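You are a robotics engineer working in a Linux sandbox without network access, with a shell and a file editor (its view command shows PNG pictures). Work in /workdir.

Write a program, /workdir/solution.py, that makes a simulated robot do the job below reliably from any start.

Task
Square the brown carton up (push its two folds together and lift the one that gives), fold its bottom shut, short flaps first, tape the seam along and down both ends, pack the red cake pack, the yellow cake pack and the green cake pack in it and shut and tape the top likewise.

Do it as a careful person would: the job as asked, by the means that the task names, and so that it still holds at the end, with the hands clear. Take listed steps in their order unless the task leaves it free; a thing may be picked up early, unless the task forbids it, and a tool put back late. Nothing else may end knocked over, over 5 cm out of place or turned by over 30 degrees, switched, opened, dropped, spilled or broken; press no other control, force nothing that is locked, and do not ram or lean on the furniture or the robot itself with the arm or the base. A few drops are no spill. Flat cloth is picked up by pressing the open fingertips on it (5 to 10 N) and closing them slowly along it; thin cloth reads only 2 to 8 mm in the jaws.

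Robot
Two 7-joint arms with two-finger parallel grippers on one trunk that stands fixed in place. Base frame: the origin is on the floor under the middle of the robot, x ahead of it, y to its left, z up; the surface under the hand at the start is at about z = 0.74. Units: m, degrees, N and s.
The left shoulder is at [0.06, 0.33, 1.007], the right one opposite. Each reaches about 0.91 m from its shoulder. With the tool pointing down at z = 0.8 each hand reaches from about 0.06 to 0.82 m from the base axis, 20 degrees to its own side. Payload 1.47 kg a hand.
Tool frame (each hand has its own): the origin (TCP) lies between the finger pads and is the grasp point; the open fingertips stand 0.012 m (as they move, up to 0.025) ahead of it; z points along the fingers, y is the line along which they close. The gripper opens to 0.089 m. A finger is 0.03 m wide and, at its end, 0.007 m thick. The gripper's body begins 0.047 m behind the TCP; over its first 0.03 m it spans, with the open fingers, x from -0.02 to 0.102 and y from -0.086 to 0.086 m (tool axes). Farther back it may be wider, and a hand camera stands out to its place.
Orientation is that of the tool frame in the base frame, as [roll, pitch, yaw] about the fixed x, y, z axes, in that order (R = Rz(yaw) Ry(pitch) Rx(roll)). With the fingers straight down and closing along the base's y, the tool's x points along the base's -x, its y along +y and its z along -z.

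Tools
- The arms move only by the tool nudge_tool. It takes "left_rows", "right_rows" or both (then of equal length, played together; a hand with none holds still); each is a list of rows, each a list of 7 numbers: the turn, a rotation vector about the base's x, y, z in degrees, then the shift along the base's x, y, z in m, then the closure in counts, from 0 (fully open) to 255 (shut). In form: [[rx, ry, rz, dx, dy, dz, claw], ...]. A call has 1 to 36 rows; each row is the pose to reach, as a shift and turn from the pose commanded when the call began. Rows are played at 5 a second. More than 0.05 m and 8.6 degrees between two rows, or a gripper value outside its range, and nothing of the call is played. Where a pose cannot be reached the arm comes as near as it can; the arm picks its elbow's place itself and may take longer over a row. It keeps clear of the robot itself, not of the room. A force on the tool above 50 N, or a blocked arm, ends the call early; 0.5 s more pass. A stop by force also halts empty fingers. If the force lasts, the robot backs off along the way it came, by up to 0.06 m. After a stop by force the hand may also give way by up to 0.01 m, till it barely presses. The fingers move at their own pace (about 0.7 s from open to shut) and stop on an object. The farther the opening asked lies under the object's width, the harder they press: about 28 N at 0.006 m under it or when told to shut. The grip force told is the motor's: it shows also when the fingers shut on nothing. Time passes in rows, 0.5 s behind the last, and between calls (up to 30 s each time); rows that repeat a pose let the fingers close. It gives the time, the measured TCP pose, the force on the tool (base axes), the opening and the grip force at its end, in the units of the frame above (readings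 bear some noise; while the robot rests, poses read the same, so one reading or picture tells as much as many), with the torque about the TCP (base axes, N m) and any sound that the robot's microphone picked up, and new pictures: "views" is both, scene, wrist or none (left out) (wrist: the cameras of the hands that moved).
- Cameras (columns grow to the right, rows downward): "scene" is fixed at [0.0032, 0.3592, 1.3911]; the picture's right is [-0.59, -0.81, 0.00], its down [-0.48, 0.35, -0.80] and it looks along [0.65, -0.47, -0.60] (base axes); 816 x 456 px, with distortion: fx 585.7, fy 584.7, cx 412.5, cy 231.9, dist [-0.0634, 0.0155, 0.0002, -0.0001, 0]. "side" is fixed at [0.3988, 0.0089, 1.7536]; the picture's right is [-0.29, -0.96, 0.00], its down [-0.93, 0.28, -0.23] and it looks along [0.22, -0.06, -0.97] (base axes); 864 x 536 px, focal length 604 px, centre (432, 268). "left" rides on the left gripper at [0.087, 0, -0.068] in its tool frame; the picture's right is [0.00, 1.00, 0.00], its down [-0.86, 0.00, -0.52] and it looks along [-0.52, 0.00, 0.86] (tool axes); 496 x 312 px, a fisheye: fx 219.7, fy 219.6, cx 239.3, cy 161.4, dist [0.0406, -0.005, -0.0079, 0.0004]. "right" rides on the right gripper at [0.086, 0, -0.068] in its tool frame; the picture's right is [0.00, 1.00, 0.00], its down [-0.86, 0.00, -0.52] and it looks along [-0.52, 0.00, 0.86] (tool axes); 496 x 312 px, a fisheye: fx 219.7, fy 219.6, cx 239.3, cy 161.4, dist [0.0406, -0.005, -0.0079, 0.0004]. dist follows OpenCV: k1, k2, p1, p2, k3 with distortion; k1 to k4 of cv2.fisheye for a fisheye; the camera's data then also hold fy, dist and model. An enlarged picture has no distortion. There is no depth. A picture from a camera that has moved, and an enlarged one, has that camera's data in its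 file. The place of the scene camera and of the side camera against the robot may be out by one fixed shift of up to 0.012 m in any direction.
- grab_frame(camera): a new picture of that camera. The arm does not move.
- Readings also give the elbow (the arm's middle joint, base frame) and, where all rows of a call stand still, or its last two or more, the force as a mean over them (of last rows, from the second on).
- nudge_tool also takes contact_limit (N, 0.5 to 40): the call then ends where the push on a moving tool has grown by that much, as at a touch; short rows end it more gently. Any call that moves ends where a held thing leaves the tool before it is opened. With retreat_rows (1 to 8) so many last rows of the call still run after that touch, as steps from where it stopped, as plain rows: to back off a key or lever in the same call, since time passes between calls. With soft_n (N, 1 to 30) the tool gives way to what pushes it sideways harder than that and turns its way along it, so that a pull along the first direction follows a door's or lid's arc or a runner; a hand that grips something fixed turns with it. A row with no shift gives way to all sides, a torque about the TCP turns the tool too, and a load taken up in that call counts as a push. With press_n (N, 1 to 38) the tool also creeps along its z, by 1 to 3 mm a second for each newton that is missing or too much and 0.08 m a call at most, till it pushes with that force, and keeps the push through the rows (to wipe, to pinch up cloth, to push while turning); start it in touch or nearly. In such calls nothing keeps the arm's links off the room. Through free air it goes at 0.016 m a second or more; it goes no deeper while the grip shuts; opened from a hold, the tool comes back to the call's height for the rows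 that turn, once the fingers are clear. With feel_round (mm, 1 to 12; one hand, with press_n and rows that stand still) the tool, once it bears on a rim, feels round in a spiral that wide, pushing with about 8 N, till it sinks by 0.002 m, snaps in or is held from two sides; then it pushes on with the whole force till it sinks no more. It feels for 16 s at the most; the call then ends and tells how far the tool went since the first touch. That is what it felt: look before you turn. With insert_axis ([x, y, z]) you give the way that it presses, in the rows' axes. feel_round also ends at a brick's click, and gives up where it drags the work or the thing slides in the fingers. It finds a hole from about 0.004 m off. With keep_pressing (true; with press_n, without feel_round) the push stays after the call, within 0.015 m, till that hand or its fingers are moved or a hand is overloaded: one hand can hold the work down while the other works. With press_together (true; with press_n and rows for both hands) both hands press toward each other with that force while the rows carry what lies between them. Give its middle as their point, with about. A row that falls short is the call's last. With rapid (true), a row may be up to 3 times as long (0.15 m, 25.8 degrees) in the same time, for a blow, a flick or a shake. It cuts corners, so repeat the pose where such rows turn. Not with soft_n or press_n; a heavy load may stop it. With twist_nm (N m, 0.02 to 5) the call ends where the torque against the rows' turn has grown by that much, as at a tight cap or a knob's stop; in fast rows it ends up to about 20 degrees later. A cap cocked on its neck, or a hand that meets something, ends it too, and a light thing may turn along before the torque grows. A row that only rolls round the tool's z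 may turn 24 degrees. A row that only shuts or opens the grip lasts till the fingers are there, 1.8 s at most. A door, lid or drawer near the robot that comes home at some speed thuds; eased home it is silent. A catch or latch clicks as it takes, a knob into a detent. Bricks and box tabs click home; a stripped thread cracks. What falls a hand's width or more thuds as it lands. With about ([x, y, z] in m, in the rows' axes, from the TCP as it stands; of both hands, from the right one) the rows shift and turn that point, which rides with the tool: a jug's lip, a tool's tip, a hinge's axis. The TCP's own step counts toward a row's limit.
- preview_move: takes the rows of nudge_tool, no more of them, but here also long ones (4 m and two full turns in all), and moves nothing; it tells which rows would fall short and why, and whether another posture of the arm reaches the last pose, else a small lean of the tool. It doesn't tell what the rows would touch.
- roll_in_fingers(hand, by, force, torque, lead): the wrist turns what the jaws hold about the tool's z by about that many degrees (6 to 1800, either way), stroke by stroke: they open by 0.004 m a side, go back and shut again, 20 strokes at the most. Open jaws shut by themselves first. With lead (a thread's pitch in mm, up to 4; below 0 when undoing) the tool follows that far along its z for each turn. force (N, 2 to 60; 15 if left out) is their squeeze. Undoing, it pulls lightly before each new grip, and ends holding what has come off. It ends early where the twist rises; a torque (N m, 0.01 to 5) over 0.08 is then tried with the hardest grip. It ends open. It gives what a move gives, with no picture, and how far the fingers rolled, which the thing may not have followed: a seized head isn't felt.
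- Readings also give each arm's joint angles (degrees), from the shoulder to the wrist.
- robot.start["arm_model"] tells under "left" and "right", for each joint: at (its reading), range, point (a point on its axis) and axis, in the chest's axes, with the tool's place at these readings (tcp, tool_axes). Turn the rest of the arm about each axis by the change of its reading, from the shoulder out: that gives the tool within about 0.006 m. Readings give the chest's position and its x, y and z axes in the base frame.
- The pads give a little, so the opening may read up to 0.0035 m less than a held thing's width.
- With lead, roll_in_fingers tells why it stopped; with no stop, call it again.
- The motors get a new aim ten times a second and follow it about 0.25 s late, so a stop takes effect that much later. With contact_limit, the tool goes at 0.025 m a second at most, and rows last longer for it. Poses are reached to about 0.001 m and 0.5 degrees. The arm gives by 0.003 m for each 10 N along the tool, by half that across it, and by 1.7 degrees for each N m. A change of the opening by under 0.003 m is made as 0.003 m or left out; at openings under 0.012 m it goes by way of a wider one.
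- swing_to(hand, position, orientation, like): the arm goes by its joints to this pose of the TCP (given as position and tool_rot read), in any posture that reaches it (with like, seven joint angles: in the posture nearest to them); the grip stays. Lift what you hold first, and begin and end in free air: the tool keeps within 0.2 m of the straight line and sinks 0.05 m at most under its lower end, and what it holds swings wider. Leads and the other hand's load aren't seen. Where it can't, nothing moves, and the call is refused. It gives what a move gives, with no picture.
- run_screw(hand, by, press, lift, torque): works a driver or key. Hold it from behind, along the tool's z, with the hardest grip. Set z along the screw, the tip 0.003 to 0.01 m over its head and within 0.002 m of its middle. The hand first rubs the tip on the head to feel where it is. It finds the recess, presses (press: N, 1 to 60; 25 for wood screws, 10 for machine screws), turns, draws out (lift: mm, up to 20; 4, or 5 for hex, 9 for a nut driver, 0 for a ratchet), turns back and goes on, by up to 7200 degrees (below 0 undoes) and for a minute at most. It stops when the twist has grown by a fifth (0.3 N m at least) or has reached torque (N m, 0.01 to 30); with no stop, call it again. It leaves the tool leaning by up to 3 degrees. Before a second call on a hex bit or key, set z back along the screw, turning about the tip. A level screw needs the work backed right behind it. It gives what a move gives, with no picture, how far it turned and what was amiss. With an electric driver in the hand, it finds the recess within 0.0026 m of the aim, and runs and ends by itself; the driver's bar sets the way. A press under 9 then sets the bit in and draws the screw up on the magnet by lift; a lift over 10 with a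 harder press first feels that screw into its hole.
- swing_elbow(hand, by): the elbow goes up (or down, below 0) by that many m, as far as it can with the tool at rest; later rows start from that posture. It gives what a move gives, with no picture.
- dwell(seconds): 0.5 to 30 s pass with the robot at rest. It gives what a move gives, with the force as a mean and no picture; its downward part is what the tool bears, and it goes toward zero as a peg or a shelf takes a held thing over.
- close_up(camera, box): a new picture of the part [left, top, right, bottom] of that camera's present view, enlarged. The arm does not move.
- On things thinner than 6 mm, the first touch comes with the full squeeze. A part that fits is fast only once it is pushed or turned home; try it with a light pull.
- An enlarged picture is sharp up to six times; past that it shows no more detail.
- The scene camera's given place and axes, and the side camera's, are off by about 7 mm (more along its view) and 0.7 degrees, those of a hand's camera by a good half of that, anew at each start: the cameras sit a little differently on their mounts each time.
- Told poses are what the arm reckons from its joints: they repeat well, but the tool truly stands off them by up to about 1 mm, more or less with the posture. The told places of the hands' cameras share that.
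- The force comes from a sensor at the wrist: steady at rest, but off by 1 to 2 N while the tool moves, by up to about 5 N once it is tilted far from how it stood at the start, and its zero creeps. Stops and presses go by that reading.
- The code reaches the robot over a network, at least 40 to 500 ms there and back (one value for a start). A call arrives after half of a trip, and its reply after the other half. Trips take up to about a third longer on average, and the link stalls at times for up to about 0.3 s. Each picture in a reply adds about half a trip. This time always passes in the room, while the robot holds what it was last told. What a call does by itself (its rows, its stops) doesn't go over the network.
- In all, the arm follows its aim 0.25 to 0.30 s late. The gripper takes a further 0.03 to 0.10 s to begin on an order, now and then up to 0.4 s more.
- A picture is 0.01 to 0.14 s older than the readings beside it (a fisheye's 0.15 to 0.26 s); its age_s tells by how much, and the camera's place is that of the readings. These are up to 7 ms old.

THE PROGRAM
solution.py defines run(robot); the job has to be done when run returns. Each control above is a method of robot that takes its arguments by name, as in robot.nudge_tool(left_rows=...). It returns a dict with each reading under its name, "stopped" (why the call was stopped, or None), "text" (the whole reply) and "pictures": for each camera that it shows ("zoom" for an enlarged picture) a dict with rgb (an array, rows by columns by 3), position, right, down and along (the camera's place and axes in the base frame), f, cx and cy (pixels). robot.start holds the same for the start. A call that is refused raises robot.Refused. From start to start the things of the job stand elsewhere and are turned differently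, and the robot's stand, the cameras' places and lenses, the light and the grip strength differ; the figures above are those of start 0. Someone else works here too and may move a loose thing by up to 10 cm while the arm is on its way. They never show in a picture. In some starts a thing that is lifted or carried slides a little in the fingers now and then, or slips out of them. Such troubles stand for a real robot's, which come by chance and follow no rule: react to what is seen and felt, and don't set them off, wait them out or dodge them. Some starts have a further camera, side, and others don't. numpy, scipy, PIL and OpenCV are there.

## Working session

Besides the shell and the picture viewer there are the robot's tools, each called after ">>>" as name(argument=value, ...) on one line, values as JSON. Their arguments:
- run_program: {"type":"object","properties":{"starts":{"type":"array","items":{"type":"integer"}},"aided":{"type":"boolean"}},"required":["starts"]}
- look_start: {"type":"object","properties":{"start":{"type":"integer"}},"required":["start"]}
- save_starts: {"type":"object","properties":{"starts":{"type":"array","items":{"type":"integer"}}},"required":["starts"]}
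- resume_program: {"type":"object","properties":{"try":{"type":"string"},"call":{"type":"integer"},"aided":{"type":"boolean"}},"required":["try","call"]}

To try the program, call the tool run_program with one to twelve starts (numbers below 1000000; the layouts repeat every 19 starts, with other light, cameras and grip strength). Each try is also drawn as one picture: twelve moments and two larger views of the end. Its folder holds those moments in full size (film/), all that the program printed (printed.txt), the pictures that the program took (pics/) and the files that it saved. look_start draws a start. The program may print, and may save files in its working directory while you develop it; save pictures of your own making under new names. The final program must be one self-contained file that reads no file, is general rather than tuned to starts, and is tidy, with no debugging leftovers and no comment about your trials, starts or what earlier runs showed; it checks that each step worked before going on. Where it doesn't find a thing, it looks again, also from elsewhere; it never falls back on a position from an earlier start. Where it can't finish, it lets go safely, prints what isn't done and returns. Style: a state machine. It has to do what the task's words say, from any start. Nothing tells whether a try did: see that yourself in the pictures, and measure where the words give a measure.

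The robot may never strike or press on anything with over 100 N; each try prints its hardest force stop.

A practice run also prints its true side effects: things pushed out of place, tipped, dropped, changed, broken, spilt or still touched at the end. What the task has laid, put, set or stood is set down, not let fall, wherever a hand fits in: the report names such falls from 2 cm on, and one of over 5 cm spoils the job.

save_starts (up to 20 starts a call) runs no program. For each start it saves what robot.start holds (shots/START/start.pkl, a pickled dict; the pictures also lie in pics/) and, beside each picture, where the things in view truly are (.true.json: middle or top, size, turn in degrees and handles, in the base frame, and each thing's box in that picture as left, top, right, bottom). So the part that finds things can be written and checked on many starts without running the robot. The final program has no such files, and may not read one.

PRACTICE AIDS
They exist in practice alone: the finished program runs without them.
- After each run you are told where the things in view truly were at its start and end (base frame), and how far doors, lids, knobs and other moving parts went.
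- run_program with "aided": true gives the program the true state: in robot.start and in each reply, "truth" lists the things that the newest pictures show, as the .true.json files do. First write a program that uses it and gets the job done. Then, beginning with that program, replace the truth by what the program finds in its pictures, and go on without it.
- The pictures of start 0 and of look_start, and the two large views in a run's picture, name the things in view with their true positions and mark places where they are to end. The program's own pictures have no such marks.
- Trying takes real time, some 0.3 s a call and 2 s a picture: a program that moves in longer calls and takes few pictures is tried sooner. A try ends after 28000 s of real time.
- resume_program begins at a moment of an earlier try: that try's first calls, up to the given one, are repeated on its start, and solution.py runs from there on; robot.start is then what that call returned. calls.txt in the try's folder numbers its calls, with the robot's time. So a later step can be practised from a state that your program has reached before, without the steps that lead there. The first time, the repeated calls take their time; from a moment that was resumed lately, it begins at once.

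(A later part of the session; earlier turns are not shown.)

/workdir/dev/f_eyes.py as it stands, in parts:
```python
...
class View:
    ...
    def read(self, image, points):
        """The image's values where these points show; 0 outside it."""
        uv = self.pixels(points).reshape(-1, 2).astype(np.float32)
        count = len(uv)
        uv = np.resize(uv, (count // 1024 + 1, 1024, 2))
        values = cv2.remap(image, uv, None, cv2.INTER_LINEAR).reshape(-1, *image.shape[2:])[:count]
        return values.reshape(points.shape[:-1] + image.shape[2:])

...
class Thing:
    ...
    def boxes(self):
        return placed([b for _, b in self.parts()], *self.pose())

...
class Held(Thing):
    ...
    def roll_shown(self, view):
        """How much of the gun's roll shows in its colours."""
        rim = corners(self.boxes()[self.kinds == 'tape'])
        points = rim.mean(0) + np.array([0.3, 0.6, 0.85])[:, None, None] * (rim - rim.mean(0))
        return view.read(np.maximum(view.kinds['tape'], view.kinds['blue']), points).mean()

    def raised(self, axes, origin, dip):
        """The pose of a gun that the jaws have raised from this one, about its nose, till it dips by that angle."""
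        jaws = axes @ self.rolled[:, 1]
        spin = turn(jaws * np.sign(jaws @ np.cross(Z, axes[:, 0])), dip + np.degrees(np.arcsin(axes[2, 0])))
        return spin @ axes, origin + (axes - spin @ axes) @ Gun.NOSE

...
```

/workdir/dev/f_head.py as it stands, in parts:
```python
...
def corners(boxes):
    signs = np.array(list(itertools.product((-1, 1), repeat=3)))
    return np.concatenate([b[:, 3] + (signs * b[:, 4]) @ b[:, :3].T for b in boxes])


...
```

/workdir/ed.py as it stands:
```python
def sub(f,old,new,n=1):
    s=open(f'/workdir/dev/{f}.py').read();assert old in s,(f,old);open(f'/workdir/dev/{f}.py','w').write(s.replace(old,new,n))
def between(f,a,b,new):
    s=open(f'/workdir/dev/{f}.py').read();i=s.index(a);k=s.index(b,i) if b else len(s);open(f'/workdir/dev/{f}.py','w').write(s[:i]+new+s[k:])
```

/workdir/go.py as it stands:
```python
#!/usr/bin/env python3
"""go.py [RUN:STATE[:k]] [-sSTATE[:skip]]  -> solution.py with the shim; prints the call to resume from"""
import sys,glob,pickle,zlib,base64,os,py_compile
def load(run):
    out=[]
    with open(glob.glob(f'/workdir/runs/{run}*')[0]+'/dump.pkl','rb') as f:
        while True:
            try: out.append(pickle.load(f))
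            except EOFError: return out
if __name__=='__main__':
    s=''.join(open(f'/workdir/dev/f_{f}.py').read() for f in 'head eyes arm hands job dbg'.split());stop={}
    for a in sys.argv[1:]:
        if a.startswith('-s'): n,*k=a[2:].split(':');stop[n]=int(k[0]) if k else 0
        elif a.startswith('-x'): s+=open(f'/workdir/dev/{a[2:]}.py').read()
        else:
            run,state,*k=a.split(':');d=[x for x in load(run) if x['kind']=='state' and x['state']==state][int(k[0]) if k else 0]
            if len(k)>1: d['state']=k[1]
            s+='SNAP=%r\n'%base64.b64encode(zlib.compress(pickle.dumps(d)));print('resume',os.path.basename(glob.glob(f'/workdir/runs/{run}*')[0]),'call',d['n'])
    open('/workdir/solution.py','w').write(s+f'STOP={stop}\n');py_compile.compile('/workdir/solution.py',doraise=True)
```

```bash
cd /workdir && cat dev/f_hands.py
```

```text
def shifted(pose, shift):
    return pose._replace(p=pose.p + shift)


def tips_on(point, normal, R, claw):
    """The pose that sets the fingertips, centred over the point, against a plane through it."""
    reach = 0.015 * abs(normal @ R[:, 0]) + (opening(claw) / 2 + 0.007) * abs(normal @ R[:, 1])
    return Pose(point + normal * reach - R[:, 2] * fingertip(claw), R, claw)


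def edge_at(point, R, side, claw):
    """The pose that has the fingertips' edge at the point: the edge on the camera's side (1) or on the other (-1)."""
    return Pose(point - R @ [side * 0.015, 0, fingertip(claw)], R, claw)


def ball_gap(balls, others):
    """From each ball to the nearest of the others."""
    least = np.ones(balls.shape[:-1])
    centres = np.ascontiguousarray(balls[..., :3])
    squares = np.einsum('...i,...i', centres, centres)
    for other in others:
        least = np.minimum(least, np.sqrt(np.abs(squares - centres @ (2 * other[:3]) + other[:3] @ other[:3])) - other[3])
    return least - balls[..., 3]


def clearance(balls, avoid, near, beside):
    """The least gap for each set of an arm's balls. The fingers may come closer to all things, and touch the near ones."""
    gap = distance(balls[..., :3], avoid) - balls[..., 3]
    gap[:, :FINGERS] += 0.02
    rest = balls[:, FINGERS:]
    gap[:, FINGERS:] = np.minimum(gap[:, FINGERS:], distance(rest[..., :3], near) - rest[..., 3] + 0.012)
    return np.minimum(gap, ball_gap(balls, beside)).min(1)


def comfort(margin):
    return np.interp(margin, [-0.2, 0, 0.3, 1, 1.5], [-4, -1, 0.3, 1, 1.1])


class Hands:
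    """Both arms: what they were last told, what they report, and how they get about."""

    def __init__(self, robot):
        self.robot, self.reading, self.heard = robot, robot.start, ''
        self.arms = {h: Arm(robot.start, h) for h in HANDS}
        self.aim = {h: self.pose(h, claw_for(self.width(h))) for h in HANDS}
        self.load = {h: () for h in HANDS}
        self.chance, self.effort, self.table = np.random.default_rng(0), 1, None

    def call(self, name, **arguments):
        reply = getattr(self.robot, name)(**arguments)
        if 'left_position' in reply:
            self.reading = reply
        self.heard += str(reply.get('heard') or '')
        return reply

    def pose(self, hand, claw=None):
        return Pose(np.array(self.reading[hand + '_position']),
                    Rotation.from_euler('xyz', self.reading[hand + '_tool_rot'], degrees=True).as_matrix(),
                    self.aim[hand].claw if claw is None else claw)

    def joints(self, hand):
        return np.array(self.reading[hand + '_joint angles'])

    def force(self, hand):
        return np.array(self.reading[hand + '_force'])

    def width(self, hand):
        return self.reading[hand + '_width']

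    def squeezes(self, hand):
        return self.reading[hand + '_finger_force'] > 3 and self.width(hand) > 0.004

    def balls(self, hand):
        return self.arms[hand].balls(self.joints(hand), self.aim[hand].claw, self.load[hand])[0]

    @contextlib.contextmanager
    def laden(self, hand, load):
        """For a while, reckon with this load in the hand."""
        real, self.load[hand] = self.load[hand], load
        try:
            yield
        finally:
            self.load[hand] = real

    def wait(self, seconds):
        self.call('dwell', seconds=seconds)

    def move(self, speed, touch=None, **ways):
        """Lead the hands through their lists of poses, together. With touch, tell whether a push that hard ended it."""
        rows = {h: [self.aim[h]] for h in ways}
        for k in range(max(map(len, ways.values()))):
            legs = {h: (rows[h][-1], way[min(k, len(way) - 1)]) for h, way in ways.items()}
            turns = {h: Rotation.from_matrix(b.R @ a.R.T) for h, (a, b) in legs.items()}
            count = int(np.ceil(max(max(1, 5 * np.linalg.norm(b.p - a.p) / speed, np.degrees(turns[h].magnitude()) / 7)
                                    for h, (a, b) in legs.items()) - 1e-6))
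            for h, (a, b) in legs.items():
                rows[h] += [Pose(a.p + f * (b.p - a.p), Rotation.from_rotvec(f * turns[h].as_rotvec()).as_matrix() @ a.R,
                                 round(a.claw + f * (b.claw - a.claw))) for f in np.arange(1, count + 1) / count]
        rows = {h: way[1:] for h, way in rows.items()}
        while all(rows.values()):
            played = min(36, *map(len, rows.values()))
            reply = self.call('nudge_tool', **({'contact_limit': touch} if touch else {}), **{
                h + '_rows': [[*Rotation.from_matrix(R @ self.aim[h].R.T).as_rotvec(degrees=True).tolist(),
                               *(p - self.aim[h].p).tolist(), int(claw)] for p, R, claw in way[:played]]
                for h, way in rows.items()})
            stop, short = reply['stopped'], any('short' in key for key in reply)
            if stop:
                played = int((re.findall(r'row (\d+)', stop) or [played])[0])
            self.aim.update({h: way[max(played, 1) - 1] for h, way in rows.items()})
            if stop or short:
                missed = max(np.linalg.norm(self.pose(h).p - self.aim[h].p) for h in rows)
                self.aim = {h: self.pose(h) if h in rows or 'force' in str(stop) else self.aim[h] for h in HANDS}
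                if stop and touch and 'as was asked' in stop:
                    return True
                if (stop and ('left the tool' not in stop or any(len(self.load[h]) for h in rows))) or missed > 0.04:
                    raise Trouble(stop or 'a hand could not reach its place')
                return self.move(speed, touch, **{h: way[played - 1:] for h, way in rows.items()}) if stop else False
            rows = {h: way[played:] for h, way in rows.items()}
        return False

    def shift(self, hand, shift, speed=0.1, touch=None):
        return self.move(speed, touch, **{hand: [shifted(self.aim[hand], shift)]})

    def grip(self, hand, claw):
        self.move(0.1, **{hand: [self.aim[hand]._replace(claw=claw)] * 2})

    def push(self, hand, direction, zero):
        """How hard the hand pushes that way, beyond the force read when it was free."""
        return (zero - self.force(hand)) @ direction

    def press(self, hand, direction, force, zero, give=0.0007):
        """Step forth or back along the direction till the hand pushes that hard, and tell how far it went.

        give is how far the hand yields to one newton."""
        gone = 0
        for _ in range(10):
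            missing = force - self.push(hand, direction, zero)
            if -0.3 * force < missing < 0.1 * force:
                break
            step = np.clip(missing * give, -4 * give, 0.002 + 0.3 * give * force)
            gone += step
            require(abs(gone) <= 0.013 + 1.5 * give * force, f'the {hand} hand did not meet what it was to press on')
            self.shift(hand, step * direction, 0.03)
        return gone

    def plans(self, hand, options, make, avoid, near=None, beside=None, like=None, seeds=24):
        """For each option, make gives a list of poses: these as ways for the arm, those that it can follow best first.

        The arm keeps off the boxes in avoid. For each pose, near holds boxes that only the fingers may touch, and
        beside the other arm's balls. A posture like the given one, or else like the present one, is preferred."""
        arm, options = self.arms[hand], list(options)
        ways = [make(*option) for option in options]
        starts = np.array([self.joints(hand) if like is None else like, *arm.seeds[:seeds * self.effort]])
        owner, q = np.repeat(np.arange(len(ways)), len(starts)), np.tile(starts, (len(ways), 1))
        postures, margins = np.zeros((len(q), 0, 7)), np.full((len(q), 4), 1.5)
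        for k, poses in enumerate(zip(*ways)):
            q, error = arm.solve(np.array([x.p for x in poses])[owner], np.array([x.R for x in poses])[owner], q, 8 if k else 25)
            balls = arm.balls(q, poses[0].claw, self.load[hand])
            margins = np.minimum(margins, np.column_stack([np.full(len(q), 1.5), *arm.ease(q, balls), 1.5 - error / 0.001]))
            able = margins.min(1) > -0.2
            margins[able, 0] = np.minimum(margins[able, 0], clearance(balls[able], avoid, near[k] if near else (),
                                                                      beside[k] if beside else ()) / 0.03)
            keep = margins.min(1) > -0.2
            if not keep.any():
                return []
            postures = np.concatenate([postures, q[:, None]], 1)
            owner, q, postures, margins = owner[keep], q[keep], postures[keep], margins[keep]
        joints = arm.forward(postures[:, 0])[2]
        scores = (comfort(margins).sum(1) + 4 * np.minimum(joints[:, 3, 2], 1.24) - 0.4 * (postures[:, 0, 5] < 0)
                  - (0.003 if like is None else 0.01) * np.abs(postures[:, 0] - starts[0]).max(1))
        kinds = np.column_stack([owner, np.rint(joints[:, 5] / 0.08)])
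        ranked = np.argsort(-scores)
        best = ranked[np.sort(np.unique(kinds[ranked], axis=0, return_index=True)[1])][:150]
        balls = np.stack([arm.balls(postures[best, k], pose.claw, self.load[hand]) for k, pose in enumerate(ways[0])], 1)
        return [Way(ways[owner[i]], postures[i], b, options[owner[i]], margins[i], scores[i]) for i, b in zip(best, balls)]

    def plan(self, hand, *arguments, **named):
        ways = self.plans(hand, *arguments, **named)
        require(ways, f'the {hand} arm has no clear way for the next move')
        return ways[0]

    @staticmethod
    def pair(lefts, rights):
        """Of these ways for the two arms, the two that go best together."""
        def swept(way):
            return np.vstack(way.balls[[0, len(way.balls) // 2, -1]])

        require(lefts and rights, 'an arm has no clear way for the next move')
        balls, scores = np.array([swept(way) for way in rights]), np.array([way.score for way in rights])
        best, chosen = -np.inf, None
        for left in lefts:
            if left.score + scores[0] + comfort(np.inf) > best:
                margins = ball_gap(balls, swept(left)).min(1) / 0.03
                totals = np.where(margins > -0.2, left.score + scores + comfort(margins), -np.inf)
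                if totals.max() > best:
                    best, chosen = totals.max(), {'left': left, 'right': rights[totals.argmax()]}
        require(chosen, 'the arms have no clear way beside each other')
        return chosen

    def swing(self, hand, goal, stride=45):
        """Go to a posture by the joints, in strides so short that the robot takes no way of its own."""
        begin = self.joints(hand)
        for q in np.linspace(begin, goal, int(np.abs(goal - begin).max() / stride) + 2)[1:]:
            (p,), (R,), _, _ = self.arms[hand].forward(q)
            try:
                reply = self.call('swing_to', hand=hand, position=p.tolist(), like=q.tolist(),
                                  orientation=Rotation.from_matrix(R).as_euler('xyz', degrees=True).tolist())
            except self.robot.Refused:
                require(stride > 12, f'the {hand} arm cannot swing there')
                self.swing(hand, q, stride / 2)
                continue
            self.aim[hand] = self.pose(hand) if reply['stopped'] else Pose(p, R, self.aim[hand].claw)
            require(not reply['stopped'], reply['stopped'])

    def gaps(self, hand, balls, avoid):
        """For each set of an arm's balls, how far it is from the boxes, from the other arm and from the robot's trunk."""
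        gap = np.minimum(distance(balls[..., :3], avoid) - balls[..., 3], ball_gap(balls, self.balls(OTHER[hand])))
        return np.minimum(gap, np.minimum(balls[..., 0] + 0.02, 1.6 - balls[..., 2])).min(1)

    def toll(self, hand, a, b, avoid, claw, steps=16, wary=False):
        """For each pair of postures: the length of the swing between them, and a heavy charge for coming near to things.

        If wary, also a charge for having the load high up or near to the table's edge."""
        arm, load = self.arms[hand], self.load[hand]
        a, b = np.broadcast_arrays(a, b)
        q, length = np.linspace(a, b, steps).reshape(-1, 7), np.abs(a - b).max(-1).ravel()
        balls = arm.balls(q, min(claw, self.aim[hand].claw), load)
        gap = self.gaps(hand, balls, avoid).reshape(steps, -1)
        wanted = np.minimum(np.linspace(gap[0], gap[-1], steps) - 0.005, 0.03 if len(load) else 0.05)
        charge = 100 * shortfall(gap, wanted).max(0) + 1000 * shortfall(gap, np.minimum(wanted, 0.005)).max(0)
        charge += 0.3 * shortfall(gap[[0, -1]], 0.03 if len(load) else 0.05).sum(0) * shortfall(30, length)
        if len(load):
            charge += 2 * shortfall(0.5, arm.forward(q)[1][:, 2, 2]).reshape(steps, -1).max(0)
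        if wary:
            centre = balls[:, -LINKS - len(load):-LINKS, :3].mean(1)
            risk = 30 * (centre[:, 2] - TABLE) ** 2 + 20 * shortfall(inside(centre, self.table), 0.16)
            charge += risk.reshape(steps, -1).mean(0) * (length + 10) / 150
        return (charge + length / 300 + 0.15 * (length > 0.5)).reshape(a.shape[:-1])

    def handiest(self, hand, ways, posture, avoid, end=0):
        """Of the best of these ways, the one that has the wariest route for the load between one end and a posture."""
        def cost(way):
            route = self.lowered(hand, np.array([way.postures[end], posture]), avoid)
            return self.toll(hand, route[:-1], route[1:], avoid, 255, wary=True).sum() - way.score

        require(ways, f'the {hand} arm has no clear way for the next move')
        distinct = []
        for way in ways:
            if way.score > ways[0].score - 1 and all(np.abs(way.postures[0] - w.postures[0]).max() > 50 for w in distinct):
                distinct.append(way)
        return min(distinct[:5], key=cost)

    def route(self, hand, first, last, avoid, claw):
        """Postures that lead through free air: straight by the joints, or lifted, or by a posture between."""
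        arm = self.arms[hand]
        inward = unit([-0.3, 0.5 * np.sign(arm.shoulder[1]), 0])
        lifts = np.array([0 * Z, 0.06 * Z, 0.13 * Z, 0.06 * (Z + inward), 0.13 * (Z + inward), 0.22 * (Z + inward)])

        def lifted(q):
            p, R, _, _ = arm.forward(q)
            found, error = arm.solve(p + lifts, R, np.tile(q, (len(lifts), 1)))
            return found[error < 0.001]

        def cost(a, b):
            return self.toll(hand, a, b, avoid, claw)

        outs, ins = lifted(first), lifted(last)
        leave, arrive = cost(first, outs), cost(last, ins)
        totals = leave[:, None] + cost(outs[:, None], ins) + arrive
        i, j = np.unravel_index(totals.argmin(), totals.shape)
        total, vias = totals.min(), [outs[i], ins[j]]
        for spread, good in ((25, 0.9), (40, 2), (60, 4)):
            if total > np.abs(first - last).max() / 300 + good:
                middles = np.clip(self.chance.normal((first + last) / 2, spread, (80, 7)), arm.low + 5, arm.high - 5)
                middles = middles[np.argsort(-np.minimum(*arm.ease(middles, arm.balls(middles, claw))))[:40]]
                ahead, behind = leave + cost(outs, middles[:, None]), arrive + cost(ins, middles[:, None])
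                k = (ahead.min(1) + behind.min(1)).argmin()
                if ahead[k].min() + behind[k].min() < total:
                    total, vias = ahead[k].min() + behind[k].min(), [outs[ahead[k].argmin()], middles[k], ins[behind[k].argmin()]]
        return np.array([first, *vias, last])

    def low_postures(self, hand, first, last, avoid, count=900):
        """Postures about the way between two others that have the load just clear of what is under it."""
        arm, load, chance = self.arms[hand], self.load[hand], self.chance
        p, R, _, _ = arm.forward(np.array([first, last]))
        own, centre, share = np.vstack([hand_balls(255), load]), load[:, :3].mean(0), chance.uniform(0, 1, (count, 1))
        spin = Rotation.from_matrix(R[1] @ R[0].T).as_rotvec()
        spins = np.array([spin, spin - 2 * np.pi * unit(spin + 1e-9) * (spin @ spin > 5)])[np.arange(count) % 2]
        turns = np.clip(chance.normal(share, 0.2), 0, 1) * spins + chance.normal(0, 0.12, (count, 3))
        axes, (begin, end) = Rotation.from_rotvec(turns).as_matrix() @ R[0], p + R @ centre
        places = chance.normal(begin + share * (end - begin), 0.06) - axes @ centre
        places[:, 2] = TABLE + 0.04 - (axes[:, 2] @ own[:, :3].T - own[:, 3]).min(1)
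        for _ in range(12):
            gap = distance(places[:, None] + own[:, :3] @ axes.transpose(0, 2, 1), avoid) - own[:, 3]
            places[:, 2] += 0.02 * (gap.min(1) < 0.036)
        q, error = arm.solve(places, axes, chance.normal(first + share * (last - first), 25), 20)
        balls = arm.balls(q, 255, load)
        return q[(error < 0.01) & (np.minimum(*arm.ease(q, balls)) > 0.1) & (self.gaps(hand, balls, avoid) > 0.033)][:300]

    def lowered(self, hand, route, avoid):
        """The wariest route for a loaded arm through a web of low postures and those of this route."""
        route = np.vstack([*(np.linspace(a, b, 4)[:3] for a, b in zip(route, route[1:])), route[-1]])
        nodes = np.vstack([route, self.low_postures(hand, route[0], route[-1], avoid)])
        for neighbours, steps in ((10, 6), (30, 16)):
            apart, end = np.abs(nodes[:, None] - nodes).max(-1), len(route) - 1
            linked = apart.argsort().argsort() <= neighbours
            linked[[0, end]] |= apart[[0, end]] < 70
            linked[range(end), range(1, end + 1)] = True
            i, j = np.nonzero(np.triu(linked | linked.T, 1))
            tolls = np.zeros(apart.shape)
            tolls[i, j] = self.toll(hand, nodes[i], nodes[j], avoid, 255, steps, True) + 1e-6
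            onward, chain = dijkstra(tolls, False, end, True)[1], [0]
            while chain[-1] != end:
                chain.append(onward[chain[-1]])
            route = nodes = nodes[chain]
        return route

    def travel(self, hand, way, avoid):
        """Go through free air to the beginning of a way."""
        first, last, claw = self.joints(hand), way.postures[0], way.poses[0].claw
        if np.abs(first - last).max() > 1:
            route = self.route(hand, first, last, avoid, claw)
            if len(self.load[hand]):
                route = self.lowered(hand, route, avoid)
            require(self.toll(hand, route[:-1], route[1:], avoid, claw).sum() < 10,
                    f'the {hand} arm has no clear way to the next place')
            for begin, goal in zip(route, route[1:]):
                if np.abs(goal - begin).max() > 0.5:
                    self.swing(hand, goal)
        if claw != self.aim[hand].claw or np.linalg.norm(way.poses[0].p - self.aim[hand].p) > 0.001:
            self.move(0.1, **{hand: way.poses[:1] * 2})
```

```bash
cd /workdir && sed -n '/^class Gun/,/^class Leaflet/p;/^class Held/,/^class [A-GI-Z]/p' dev/f_eyes.py | head -220; grep -n '^class \|^def ' dev/f_eyes.py dev/f_head.py dev/f_arm.py
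```

```text
class Gun(Thing):
    """The tape gun: x runs along the handle toward the roller, z along the roll's axle, away from the side plate.

    It belongs on that plate. Its last three numbers count only after a fall: its pitch, its roll, how far it is raised."""
    name, yaws, period = 'tape gun', np.arange(-180, 180, 6), 360
    HANDLE, ROLL, ROLLER = np.array([[-0.0915, -0.0175, 0.029], [0.033, 0.01, 0.029], [0.140, -0.049, 0.029]])
    NOSE = ROLLER + 0.012 * X
    ROLLER_RADIUS = 0.014

    def __init__(self, x, y, yaw, *tumble):
        self.spread = np.array([0.05, 0.05, 20, *((15, 15, 0.03) if tumble else (0, 0, 0))])
        self.tolerance = 0.018 if tumble else 0.007
        super().__init__(x, y, yaw, *(tumble or (0, 0, 0)))
        self.marks = self.marks[(self.marks[:, 0] == 0) | (self.marks[:, 1] != 0)]  # of the discs, only the rims

    def pose(self):
        x, y, yaw, pitch, roll, rise = self.numbers
        axes = turn(Z, yaw) @ turn(Y, pitch) @ turn(X, roll)
        return axes, [x, y, TABLE + rise] + self.ROLL[2] * (Z - axes[:, 2])

    def balls(self):
        return np.array([*((*(self.ROLL + 0.028 * heading(a)), 0.031) for a in range(0, 360, 60)),
                         (0.14, -0.049, 0.042, 0.016), (0.14, -0.049, 0.016, 0.016), (0.105, -0.03, 0.029, 0.028),
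                         (-0.14, -0.0175, 0.029, 0.018), (-0.11, -0.0175, 0.029, 0.018)])

    @staticmethod
    @functools.cache
    def parts():
        return [('blue', box(Gun.HANDLE, EYE, [0.123, 0.022, 0.028])),
                *((f'blue hub {s}', b) for s in (-1, 1) for b in disc(Gun.ROLL + s * 0.024 * Z, 0.0365, 0.002)),
                *(('tape', b) for b in disc(Gun.ROLL, 0.0525, 0.048)),
                ('', box([0.115, -0.042, 0.027], EYE, [0.078, 0.042, 0.05])),
                ('', box([0.012, -0.011, 0.001], EYE, [0.105, 0.064, 0.002])),
                ('', box([0.085, -0.028, 0.001], turn(Z, -44), [0.1, 0.04, 0.002]))]

    def pattern(self):
        return [('blue', 0.04, (-0.15, -0.03, -0.029, -0.006), 1), ('blue', 0.053, (0.005, 0.061, -0.018, 0.038), 1),
                ('tape', 0.053, (-0.02, 0.086, -0.043, 0.063), 1)]

    def bulk(self):
        return placed([self.parts()[0][1], box([0.067, 0, 0.029], EYE, [0.174, 0.125, 0.058])], *self.pose())

    def settle(self):
        """Bring a fallen gun that seems to lie about on the table exactly onto it, and tell whether it can lie as it seems."""
        lowest = corners(self.boxes())[:, 2].min() - TABLE
        if abs(lowest) < 0.02:
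            self.numbers[5] -= lowest
        self.spread[3:] = 0
        return lowest > -0.02

    def guesses(self, views, count=8):
        """Poses of any kind near to here that have the handle where all views show blue, and the roll in its place."""
        def share(kind, points):
            sums = sum(v.read(np.dstack([v.kinds[kind] * v.free, v.free]), points) for v in views)
            return sums[..., 0] / np.maximum(sums[..., 1], 2)

        grid = np.mgrid[-0.45:0.45:0.008, -0.45:0.45:0.008, 0.012:0.3:0.008].reshape(3, -1).T + [*self.numbers[:2], TABLE]
        blue, chance = grid[share('blue', grid) > 0.6], np.random.default_rng(0)
        if not len(blue):
            return []
        ends = chance.choice(blue, (2, 40000))
        tail, head = ends[:, np.argsort(np.abs(np.linalg.norm(ends[1] - ends[0], axis=1) - 0.09))[:6000]]
        line = head - tail
        angles = np.column_stack([bearing(line.T), -bearing([np.hypot(*line.T[:2]), line[:, 2]]), 45 * chance.integers(8, size=len(line))])
        turns = Rotation.from_euler('ZYX', angles, degrees=True).as_matrix()

        def at(points):
            return tail[:, None] + (np.array(points) - self.HANDLE + 0.052 * X) @ turns.transpose(0, 2, 1)

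        ring = at([self.ROLL + 0.043 * heading(a) for a in range(-20, 201, 44)])
        scores = (2 * share('blue', at([self.HANDLE + s * X for s in np.linspace(-0.055, 0.045, 6)])).mean(1)
                  - 0.5 * share('blue', at([self.HANDLE - 0.072 * X]))[:, 0] + share('tape', ring).mean(1)
                  + 0.3 * share('pack', at([self.ROLLER]))[:, 0])
        scores -= 30 * shortfall(ring[..., 2].min(1), TABLE - 0.005)
        middles, found = at([self.ROLL * Z])[:, 0], []
        for _ in range(count):
            k = scores.argmax()
            found.append(Gun(*middles[k, :2], *angles[k], middles[k, 2] - TABLE - self.ROLL[2]))
            scores[(np.abs(wrap(angles - angles[k])).max(1) < 30) & (np.linalg.norm(middles - middles[k], axis=1) < 0.05)] = -1
        return found


class Held(Thing):
class Held(Thing):
    """A thing in a hand's jaws. They come down its z to a point of it and close across its y; or they are rolled from
    """A thing in a hand's jaws. They come down its z to a point of it and close across its y; or they are rolled from
    there about its x. They are pitched toward that x, with the camera on that side (1) or on the other (-1).
    there about its x. They are pitched toward that x, with the camera on that side (1) or on the other (-1).


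    Its numbers: how far they have slid along and across it since, and pivoted."""
    Its numbers: how far they have slid along and across it since, and pivoted."""
    spread, least_seen = np.array([0.006, 0.006, 8]), 8
    spread, least_seen = np.array([0.006, 0.006, 8]), 8


    def __init__(self, thing, hand, point, pitch, side=1, roll=0, hangs=False):
    def __init__(self, thing, hand, point, pitch, side=1, roll=0, hangs=False):
        self.thing, self.hand, self.point, self.pitch, self.side = thing, hand, np.array(point), pitch, side
        self.thing, self.hand, self.point, self.pitch, self.side = thing, hand, np.array(point), pitch, side
        self.rolled, self.hangs, self.tool = turn(X, roll), hangs, None
        self.rolled, self.hangs, self.tool = turn(X, roll), hangs, None
        self.width = 2 * abs(self.rolled[:, 1] @ thing.parts()[0][1][:, 4])
        self.width = 2 * abs(self.rolled[:, 1] @ thing.parts()[0][1][:, 4])
        super().__init__(0, 0, 0)
        super().__init__(0, 0, 0)
        self.marks = thing.marks
        self.marks = thing.marks


    def parts(self):
    def parts(self):
        return self.thing.parts()
        return self.thing.parts()


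    def grip(self):
    def grip(self):
        """The tool's axes and place in the thing's frame."""
        """The tool's axes and place in the thing's frame."""
        along, up, pivot = self.numbers
        along, up, pivot = self.numbers
        axes = self.rolled @ turn(Y, -self.pitch - pivot) @ frame(-Z, self.side * X)
        axes = self.rolled @ turn(Y, -self.pitch - pivot) @ frame(-Z, self.side * X)
        return axes, self.point + self.rolled @ [along, 0, up] - 0.013 * self.hangs * axes[:, 2]
        return axes, self.point + self.rolled @ [along, 0, up] - 0.013 * self.hangs * axes[:, 2]


    def pose(self):
    def pose(self):
        R, p = self.grip()
        R, p = self.grip()
        return self.tool.R @ R.T, self.tool.p - self.tool.R @ R.T @ p
        return self.tool.R @ R.T, self.tool.p - self.tool.R @ R.T @ p


    def hand_for(self, axes, origin, claw=255, lift=0.0):
    def hand_for(self, axes, origin, claw=255, lift=0.0):
        """The pose of the hand that gives the thing this pose, or one that much higher."""
        """The pose of the hand that gives the thing this pose, or one that much higher."""
        R, p = self.grip()
        R, p = self.grip()
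        return Pose(origin + axes @ p + lift * Z, axes @ R, claw)
        return Pose(origin + axes @ p + lift * Z, axes @ R, claw)


    def balls(self):
    def balls(self):
        (R, p), balls = self.grip(), self.thing.balls()
        (R, p), balls = self.grip(), self.thing.balls()
        return np.column_stack([(balls[:, :3] - p) @ R, balls[:, 3] + 0.02 * self.hangs])
        return np.column_stack([(balls[:, :3] - p) @ R, balls[:, 3] + 0.02 * self.hangs])


    def pivoted(self, angle):
    def pivoted(self, angle):
        other = copy.copy(self)
        other = copy.copy(self)
        other.numbers = self.numbers + [0, 0, angle]
        other.numbers = self.numbers + [0, 0, angle]
        return other
        return other


    def roll_shown(self, view):
    def roll_shown(self, view):
        """How much of the gun's roll shows in its colours."""
        """How much of the gun's roll shows in its colours."""
        rim = corners(self.boxes()[self.kinds == 'tape'])
        rim = corners(self.boxes()[self.kinds == 'tape'])
        points = rim.mean(0) + np.array([0.3, 0.6, 0.85])[:, None, None] * (rim - rim.mean(0))
        points = rim.mean(0) + np.array([0.3, 0.6, 0.85])[:, None, None] * (rim - rim.mean(0))
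        return view.read(np.maximum(view.kinds['tape'], view.kinds['blue']), points).mean()
        return view.read(np.maximum(view.kinds['tape'], view.kinds['blue']), points).mean()


    def raised(self, axes, origin, dip):
    def raised(self, axes, origin, dip):
        """The pose of a gun that the jaws have raised from this one, about its nose, till it dips by that angle."""
        """The pose of a gun that the jaws have raised from this one, about its nose, till it dips by that angle."""
        jaws = axes @ self.rolled[:, 1]
        jaws = axes @ self.rolled[:, 1]
        spin = turn(jaws * np.sign(jaws @ np.cross(Z, axes[:, 0])), dip + np.degrees(np.arcsin(axes[2, 0])))
        spin = turn(jaws * np.sign(jaws @ np.cross(Z, axes[:, 0])), dip + np.degrees(np.arcsin(axes[2, 0])))
        return spin @ axes, origin + (axes - spin @ axes) @ Gun.NOSE
        return spin @ axes, origin + (axes - spin @ axes) @ Gun.NOSE


    def arc(self, axes, origin, dips, claw):
    def arc(self, axes, origin, dips, claw):
        """Poses of the hand that raise or lower the gun about its nose. The hand does not turn: the gun pivots."""
        """Poses of the hand that raise or lower the gun about its nose. The hand does not turn: the gun pivots."""
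        poses = [self.raised(axes, origin, dip) for dip in dips]
        poses = [self.raised(axes, origin, dip) for dip in dips]
        places = [at + R @ self.point for R, at in poses]
        places = [at + R @ self.point for R, at in poses]
        return [shifted(self.hand_for(*poses[0], claw), place - places[0]) for place in places]
        return [shifted(self.hand_for(*poses[0], claw), place - places[0]) for place in places]




class Leaflet(Thing):
class Leaflet(Thing):
dev/f_eyes.py:3:class Camera:
dev/f_eyes.py:12:class View:
dev/f_eyes.py:122:class Plan:
dev/f_eyes.py:166:class Thing:
dev/f_eyes.py:256:def adjust(things, views, others, reaches=(20, 12, 6, 3, 3), cameras=()):
dev/f_eyes.py:291:def locate(thing, views, others, table, reach):
dev/f_eyes.py:303:class Pack(Thing):
dev/f_eyes.py:335:class Gun(Thing):
dev/f_eyes.py:417:class Held(Thing):
dev/f_eyes.py:477:class Leaflet(Thing):
dev/f_eyes.py:492:class Carton(Thing):
dev/f_head.py:35:class Trouble(Exception):
dev/f_head.py:39:def require(condition, otherwise):
dev/f_head.py:46:def sin(angle):
dev/f_head.py:50:def cos(angle):
dev/f_head.py:54:def unit(v):
dev/f_head.py:59:def turn(axis, angle):
dev/f_head.py:64:def heading(angle):
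dev/f_head.py:68:def bearing(v):
dev/f_head.py:72:def wrap(angle, period=360):
dev/f_head.py:76:def shortfall(value, wanted):
dev/f_head.py:80:def frame(z, x_hint):
dev/f_head.py:87:def lean(toward, angle, also_toward=X, also_angle=0):
dev/f_head.py:92:def box(centre, axes, size):
dev/f_head.py:97:def placed(boxes, axes, origin):
dev/f_head.py:104:def disc(centre, radius, height):
dev/f_head.py:109:def corners(boxes):
dev/f_head.py:114:def distance(points, boxes):
dev/f_head.py:125:def inside(points, outline):
dev/f_head.py:132:def first_hit(origin, rays, boxes):
dev/f_arm.py:5:def opening(claw):
dev/f_arm.py:9:def claw_for(width):
dev/f_arm.py:13:def fingertip(claw):
dev/f_arm.py:18:def hand_balls(claw):
dev/f_arm.py:33:class Arm:
```

```bash
cd /workdir && cat dev/g3.py; sed -n 1,120p dev/f_eyes.py
```

```text
exec(open('/workdir/dev/vw.py').read())
ims=[]
for x in shots(sys.argv[1]):
    J,V=opened(x);h=J['held']
    if h and h.hangs:
        P=x['pictures']['right'];v=V[0]
        # tool pose from camera
        A=v.told_axes;Rc=np.column_stack([[0,1,0],[-.857,0,-.515],[-.515,0,.857]]);R=A@Rc.T;h.tool=Pose(P['position']-R@[.086,0,-.068],R,255)
        F=[h.pivoted(a) for a in range(-45,46,3)];sc=np.array([f.roll_shown(v) for f in F]);f=F[sc.argmax()];print(x['n'],h.numbers,f.numbers,(sc*100).astype(int))
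        ims.append(draw(v,[f],(),1))
save(ims,3)
# ---------------------------------------------------------------------------------------------- eyes

class Camera:
    """What is learnt about a hand's camera: how it sits on its mount, and how it shows the table's colour."""
    spread = np.array([0.007] * 3 + [0.004] * 3)

    def __init__(self):
        self.numbers = np.zeros(6)
        self.table_tint = np.array([-0.32, -0.13])


class View:
    """A fisheye picture, its colours sorted into kinds, and the part of it that the robot does not hide."""

    def __init__(self, picture, camera, balls):
        self.camera, self.picture = camera, picture
        self.told_axes = np.column_stack([picture['right'], picture['down'], picture['along']])
        self.focal = np.array([picture['f'], picture['fy']])
        self.middle = np.array([picture['cx'], picture['cy']])
        self.rgb = picture['rgb'].astype(np.float32)
        self.free = self.unhidden(balls)
        self.kinds = self.sort_colours()

    def pose(self):
        twist, shift = np.split(self.camera.numbers, 2)
        return self.picture['position'] + self.told_axes @ shift, self.told_axes @ Rotation.from_rotvec(twist).as_matrix()

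    def bend(self, angle):
        return angle * np.polyval([*self.picture['dist'][::-1], 1], angle * angle)

    def pixels(self, points):
        origin, axes = self.pose()
        d = (points - origin) @ axes
        off = np.hypot(d[..., 0], d[..., 1]) + 1e-12
        angle = np.minimum(np.arctan2(off, d[..., 2]), 1.4)
        return d[..., :2] * (self.bend(angle) / off)[..., None] * self.focal + self.middle

    def read(self, image, points):
        """The image's values where these points show; 0 outside it."""
        uv = self.pixels(points).reshape(-1, 2).astype(np.float32)
        count = len(uv)
        uv = np.resize(uv, (count // 1024 + 1, 1024, 2))
        values = cv2.remap(image, uv, None, cv2.INTER_LINEAR).reshape(-1, *image.shape[2:])[:count]
        return values.reshape(points.shape[:-1] + image.shape[2:])

    def unhidden(self, balls):
        rows, columns = self.rgb.shape[:2]
        grid = (np.stack(np.meshgrid(np.arange(0.5, columns, 2), np.arange(0.5, rows, 2)), -1) - self.middle) / self.focal
        off = np.linalg.norm(grid, axis=-1, keepdims=True) + 1e-9
        angles = np.linspace(0, 1.4, 100)
        angle = np.interp(off, self.bend(angles), angles)
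        origin, axes = self.pose()
        rays = np.concatenate([grid / off * np.sin(angle), np.cos(angle)], -1) @ axes.T
        free = angle[..., 0] < 1.06
        for *centre, radius in balls:
            to = centre - origin
            if to @ to > (radius + 0.012) ** 2:
                free &= rays @ to < np.sqrt(to @ to - (radius + 0.006) ** 2)
        free = cv2.resize(free.astype(np.float32), (columns, rows), interpolation=cv2.INTER_NEAREST)
        free[:2] = free[-2:] = free[:, :2] = free[:, -2:] = 0
        return free

    def sort_colours(self):
        """Maps from 0 to 1, from red and blue against green, taken relative to the table top."""
        smooth = cv2.GaussianBlur(self.rgb, (0, 0), 0.8) + 8
        tint = np.log(smooth[..., [0, 2]] / smooth[..., 1:2])
        for reach in (0.17, 0.08):
            top = (np.abs(tint - self.camera.table_tint).max(-1) < reach) & (smooth[..., 1] > 45) & (self.free > 0)
            if top.mean() > 0.04:
                self.camera.table_tint = np.median(tint[top], axis=0)
        red, blue = np.moveaxis(tint - self.camera.table_tint, -1, 0)

        def above(value, low, high):
            return np.clip((value - low) / (high - low), 0, 1).astype(np.float32)

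        def around(at_red, at_blue, wide_red, wide_blue):
            return 1 - above(np.hypot((red - at_red) / wide_red, (blue - at_blue) / wide_blue), 0.6, 1.4)

        lit = above(smooth.max(-1), 22, 34)
        table, card = around(0.02, 0, 0.17, 0.10) * lit, around(0.48, -0.17, 0.20, 0.15) * lit
        warm = above(red, 0.2, 0.36) * above(-blue, 0, 0.1)
        return {'table': table, 'card': card, 'carton': warm * (1 - above(red - blue, 1.5, 1.8)) * lit,
                'tape': above(red, 0.5, 0.6) * above(-blue, 0.3, 0.45),
                'pack': (1 - table) * (1 - card),
                'white': around(0.32, 0.08, 0.15, 0.13) * above(smooth[..., 1], 60, 90),
                'blue': above(blue - red / 2, 0.15, 0.35) * above(blue, 0.1, 0.25) * lit,
                'red': above(red + blue / 2, 0.55, 0.8),
                'yellow': above(-blue - red, 0, 0.2) * above(red, 0.2, 0.35),
                'green': above(-blue - red / 2, 0.08, 0.22) * (1 - above(red, 0.1, 0.25))}

    def shows_tape(self, points, across):
        """Whether the carton is more orange at these points than beside them, or else shines there."""
        def colour(offset):
            spots = points[:, None] + offset * np.array([-1.25, -1, -0.75, 0.75, 1, 1.25])[:, None] * across
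            return np.log(np.median(self.read(self.rgb, spots), axis=1) + 8)

        red, _, blue = (colour(0.012) - colour(0.046)).T
        return (red - blue > 0.15) | (blue > 0.17)

    def grain(self, sights):
        """The size of a pixel at the ends of these lines of sight, but no finer than the models are."""
        return np.maximum(np.linalg.norm(sights, axis=1) / self.focal[0], 0.0012)

    def edges(self, kind, points, outward, reach):
        """How far outward from each point that kind of colour ends, whether it does, and whether it could show."""
        steps = np.arange(-reach - 4, reach + 5)
        pixel = self.grain(points - self.pose()[0])
        lines = points[:, None] + steps[:, None] * (outward * pixel[:, None])[:, None]
        colour, free = self.read(self.kinds[kind], lines), self.read(self.free, lines) > 0.99
        windows = np.lib.stride_tricks.sliding_window_view
        drop = windows(colour, 9, 1) @ np.array([1, 2, 2, 1, 0, -1, -2, -2, -1]) / 6 * windows(free, 9, 1).all(-1)
        best = (drop * (1 - 0.3 * np.abs(steps[4:-4]) / reach)).argmax(1)
        each = np.arange(len(points))
        rgb = windows(self.read(self.rgb, lines), 7, 1)[each, best + 1]
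        inner, outer = rgb[..., 0], rgb[..., -1]
        share = np.einsum('nck,nc->nk', rgb[..., 1:-1] - outer[..., None], inner - outer)
        share = np.clip(share / (((inner - outer) ** 2).sum(1, keepdims=True) + 1e-6), 0, 1)
        place = best - reach - 2.5 + share.sum(1)
        return place * pixel, drop[each, best] > 0.35, free[:, reach:reach + 9].all(1)
```

```bash
cd /workdir && python3 - <<'E'
from ed import *
between('f_eyes','    def roll_shown(self, view):','    def raised(','''    def roll_shown(self, view):
        """How much of the gun's roll shows in its colours; the blue of its hub counts for half, as the handle is blue too."""
        rim = corners(self.boxes()[self.kinds == 'tape'])
        points = rim.mean(0) + np.array([0.3, 0.6, 0.85])[:, None, None] * (rim - rim.mean(0))
        return view.read(np.maximum(view.kinds['tape'], view.kinds['blue'] / 2), points).mean()

''')
E
python3 dev/g3.py 049
```

```text
{'right': 262} [ 0.     0.    68.258] [ 0.     0.    65.258] [19 21 20 19 20 19 20 24 33 31 40 33 40 48 49 40 41 37 27 15  7  3  0  1  0  0  0  0  0  0  0]
{'right': 269} [ 0.     0.    68.258] [ 0.     0.    62.258] [26 25 25 24 23 22 24 29 41 50 59 60 66 75 74 71 53 45 30 22 11  8  2  2  0  0  0  0  0  0  0]
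```

View /workdir/v/a.png

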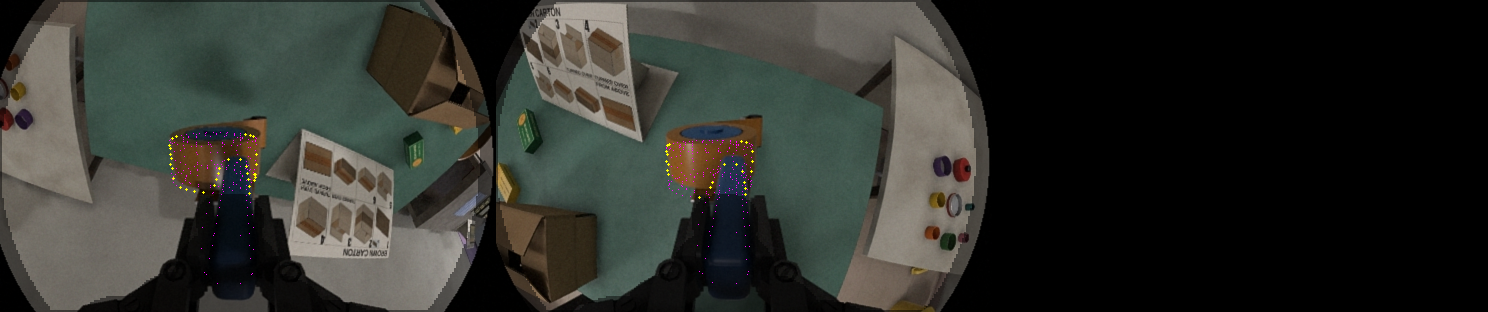

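```bash
cd /workdir && ./go.py
```

```text
(no output)
```

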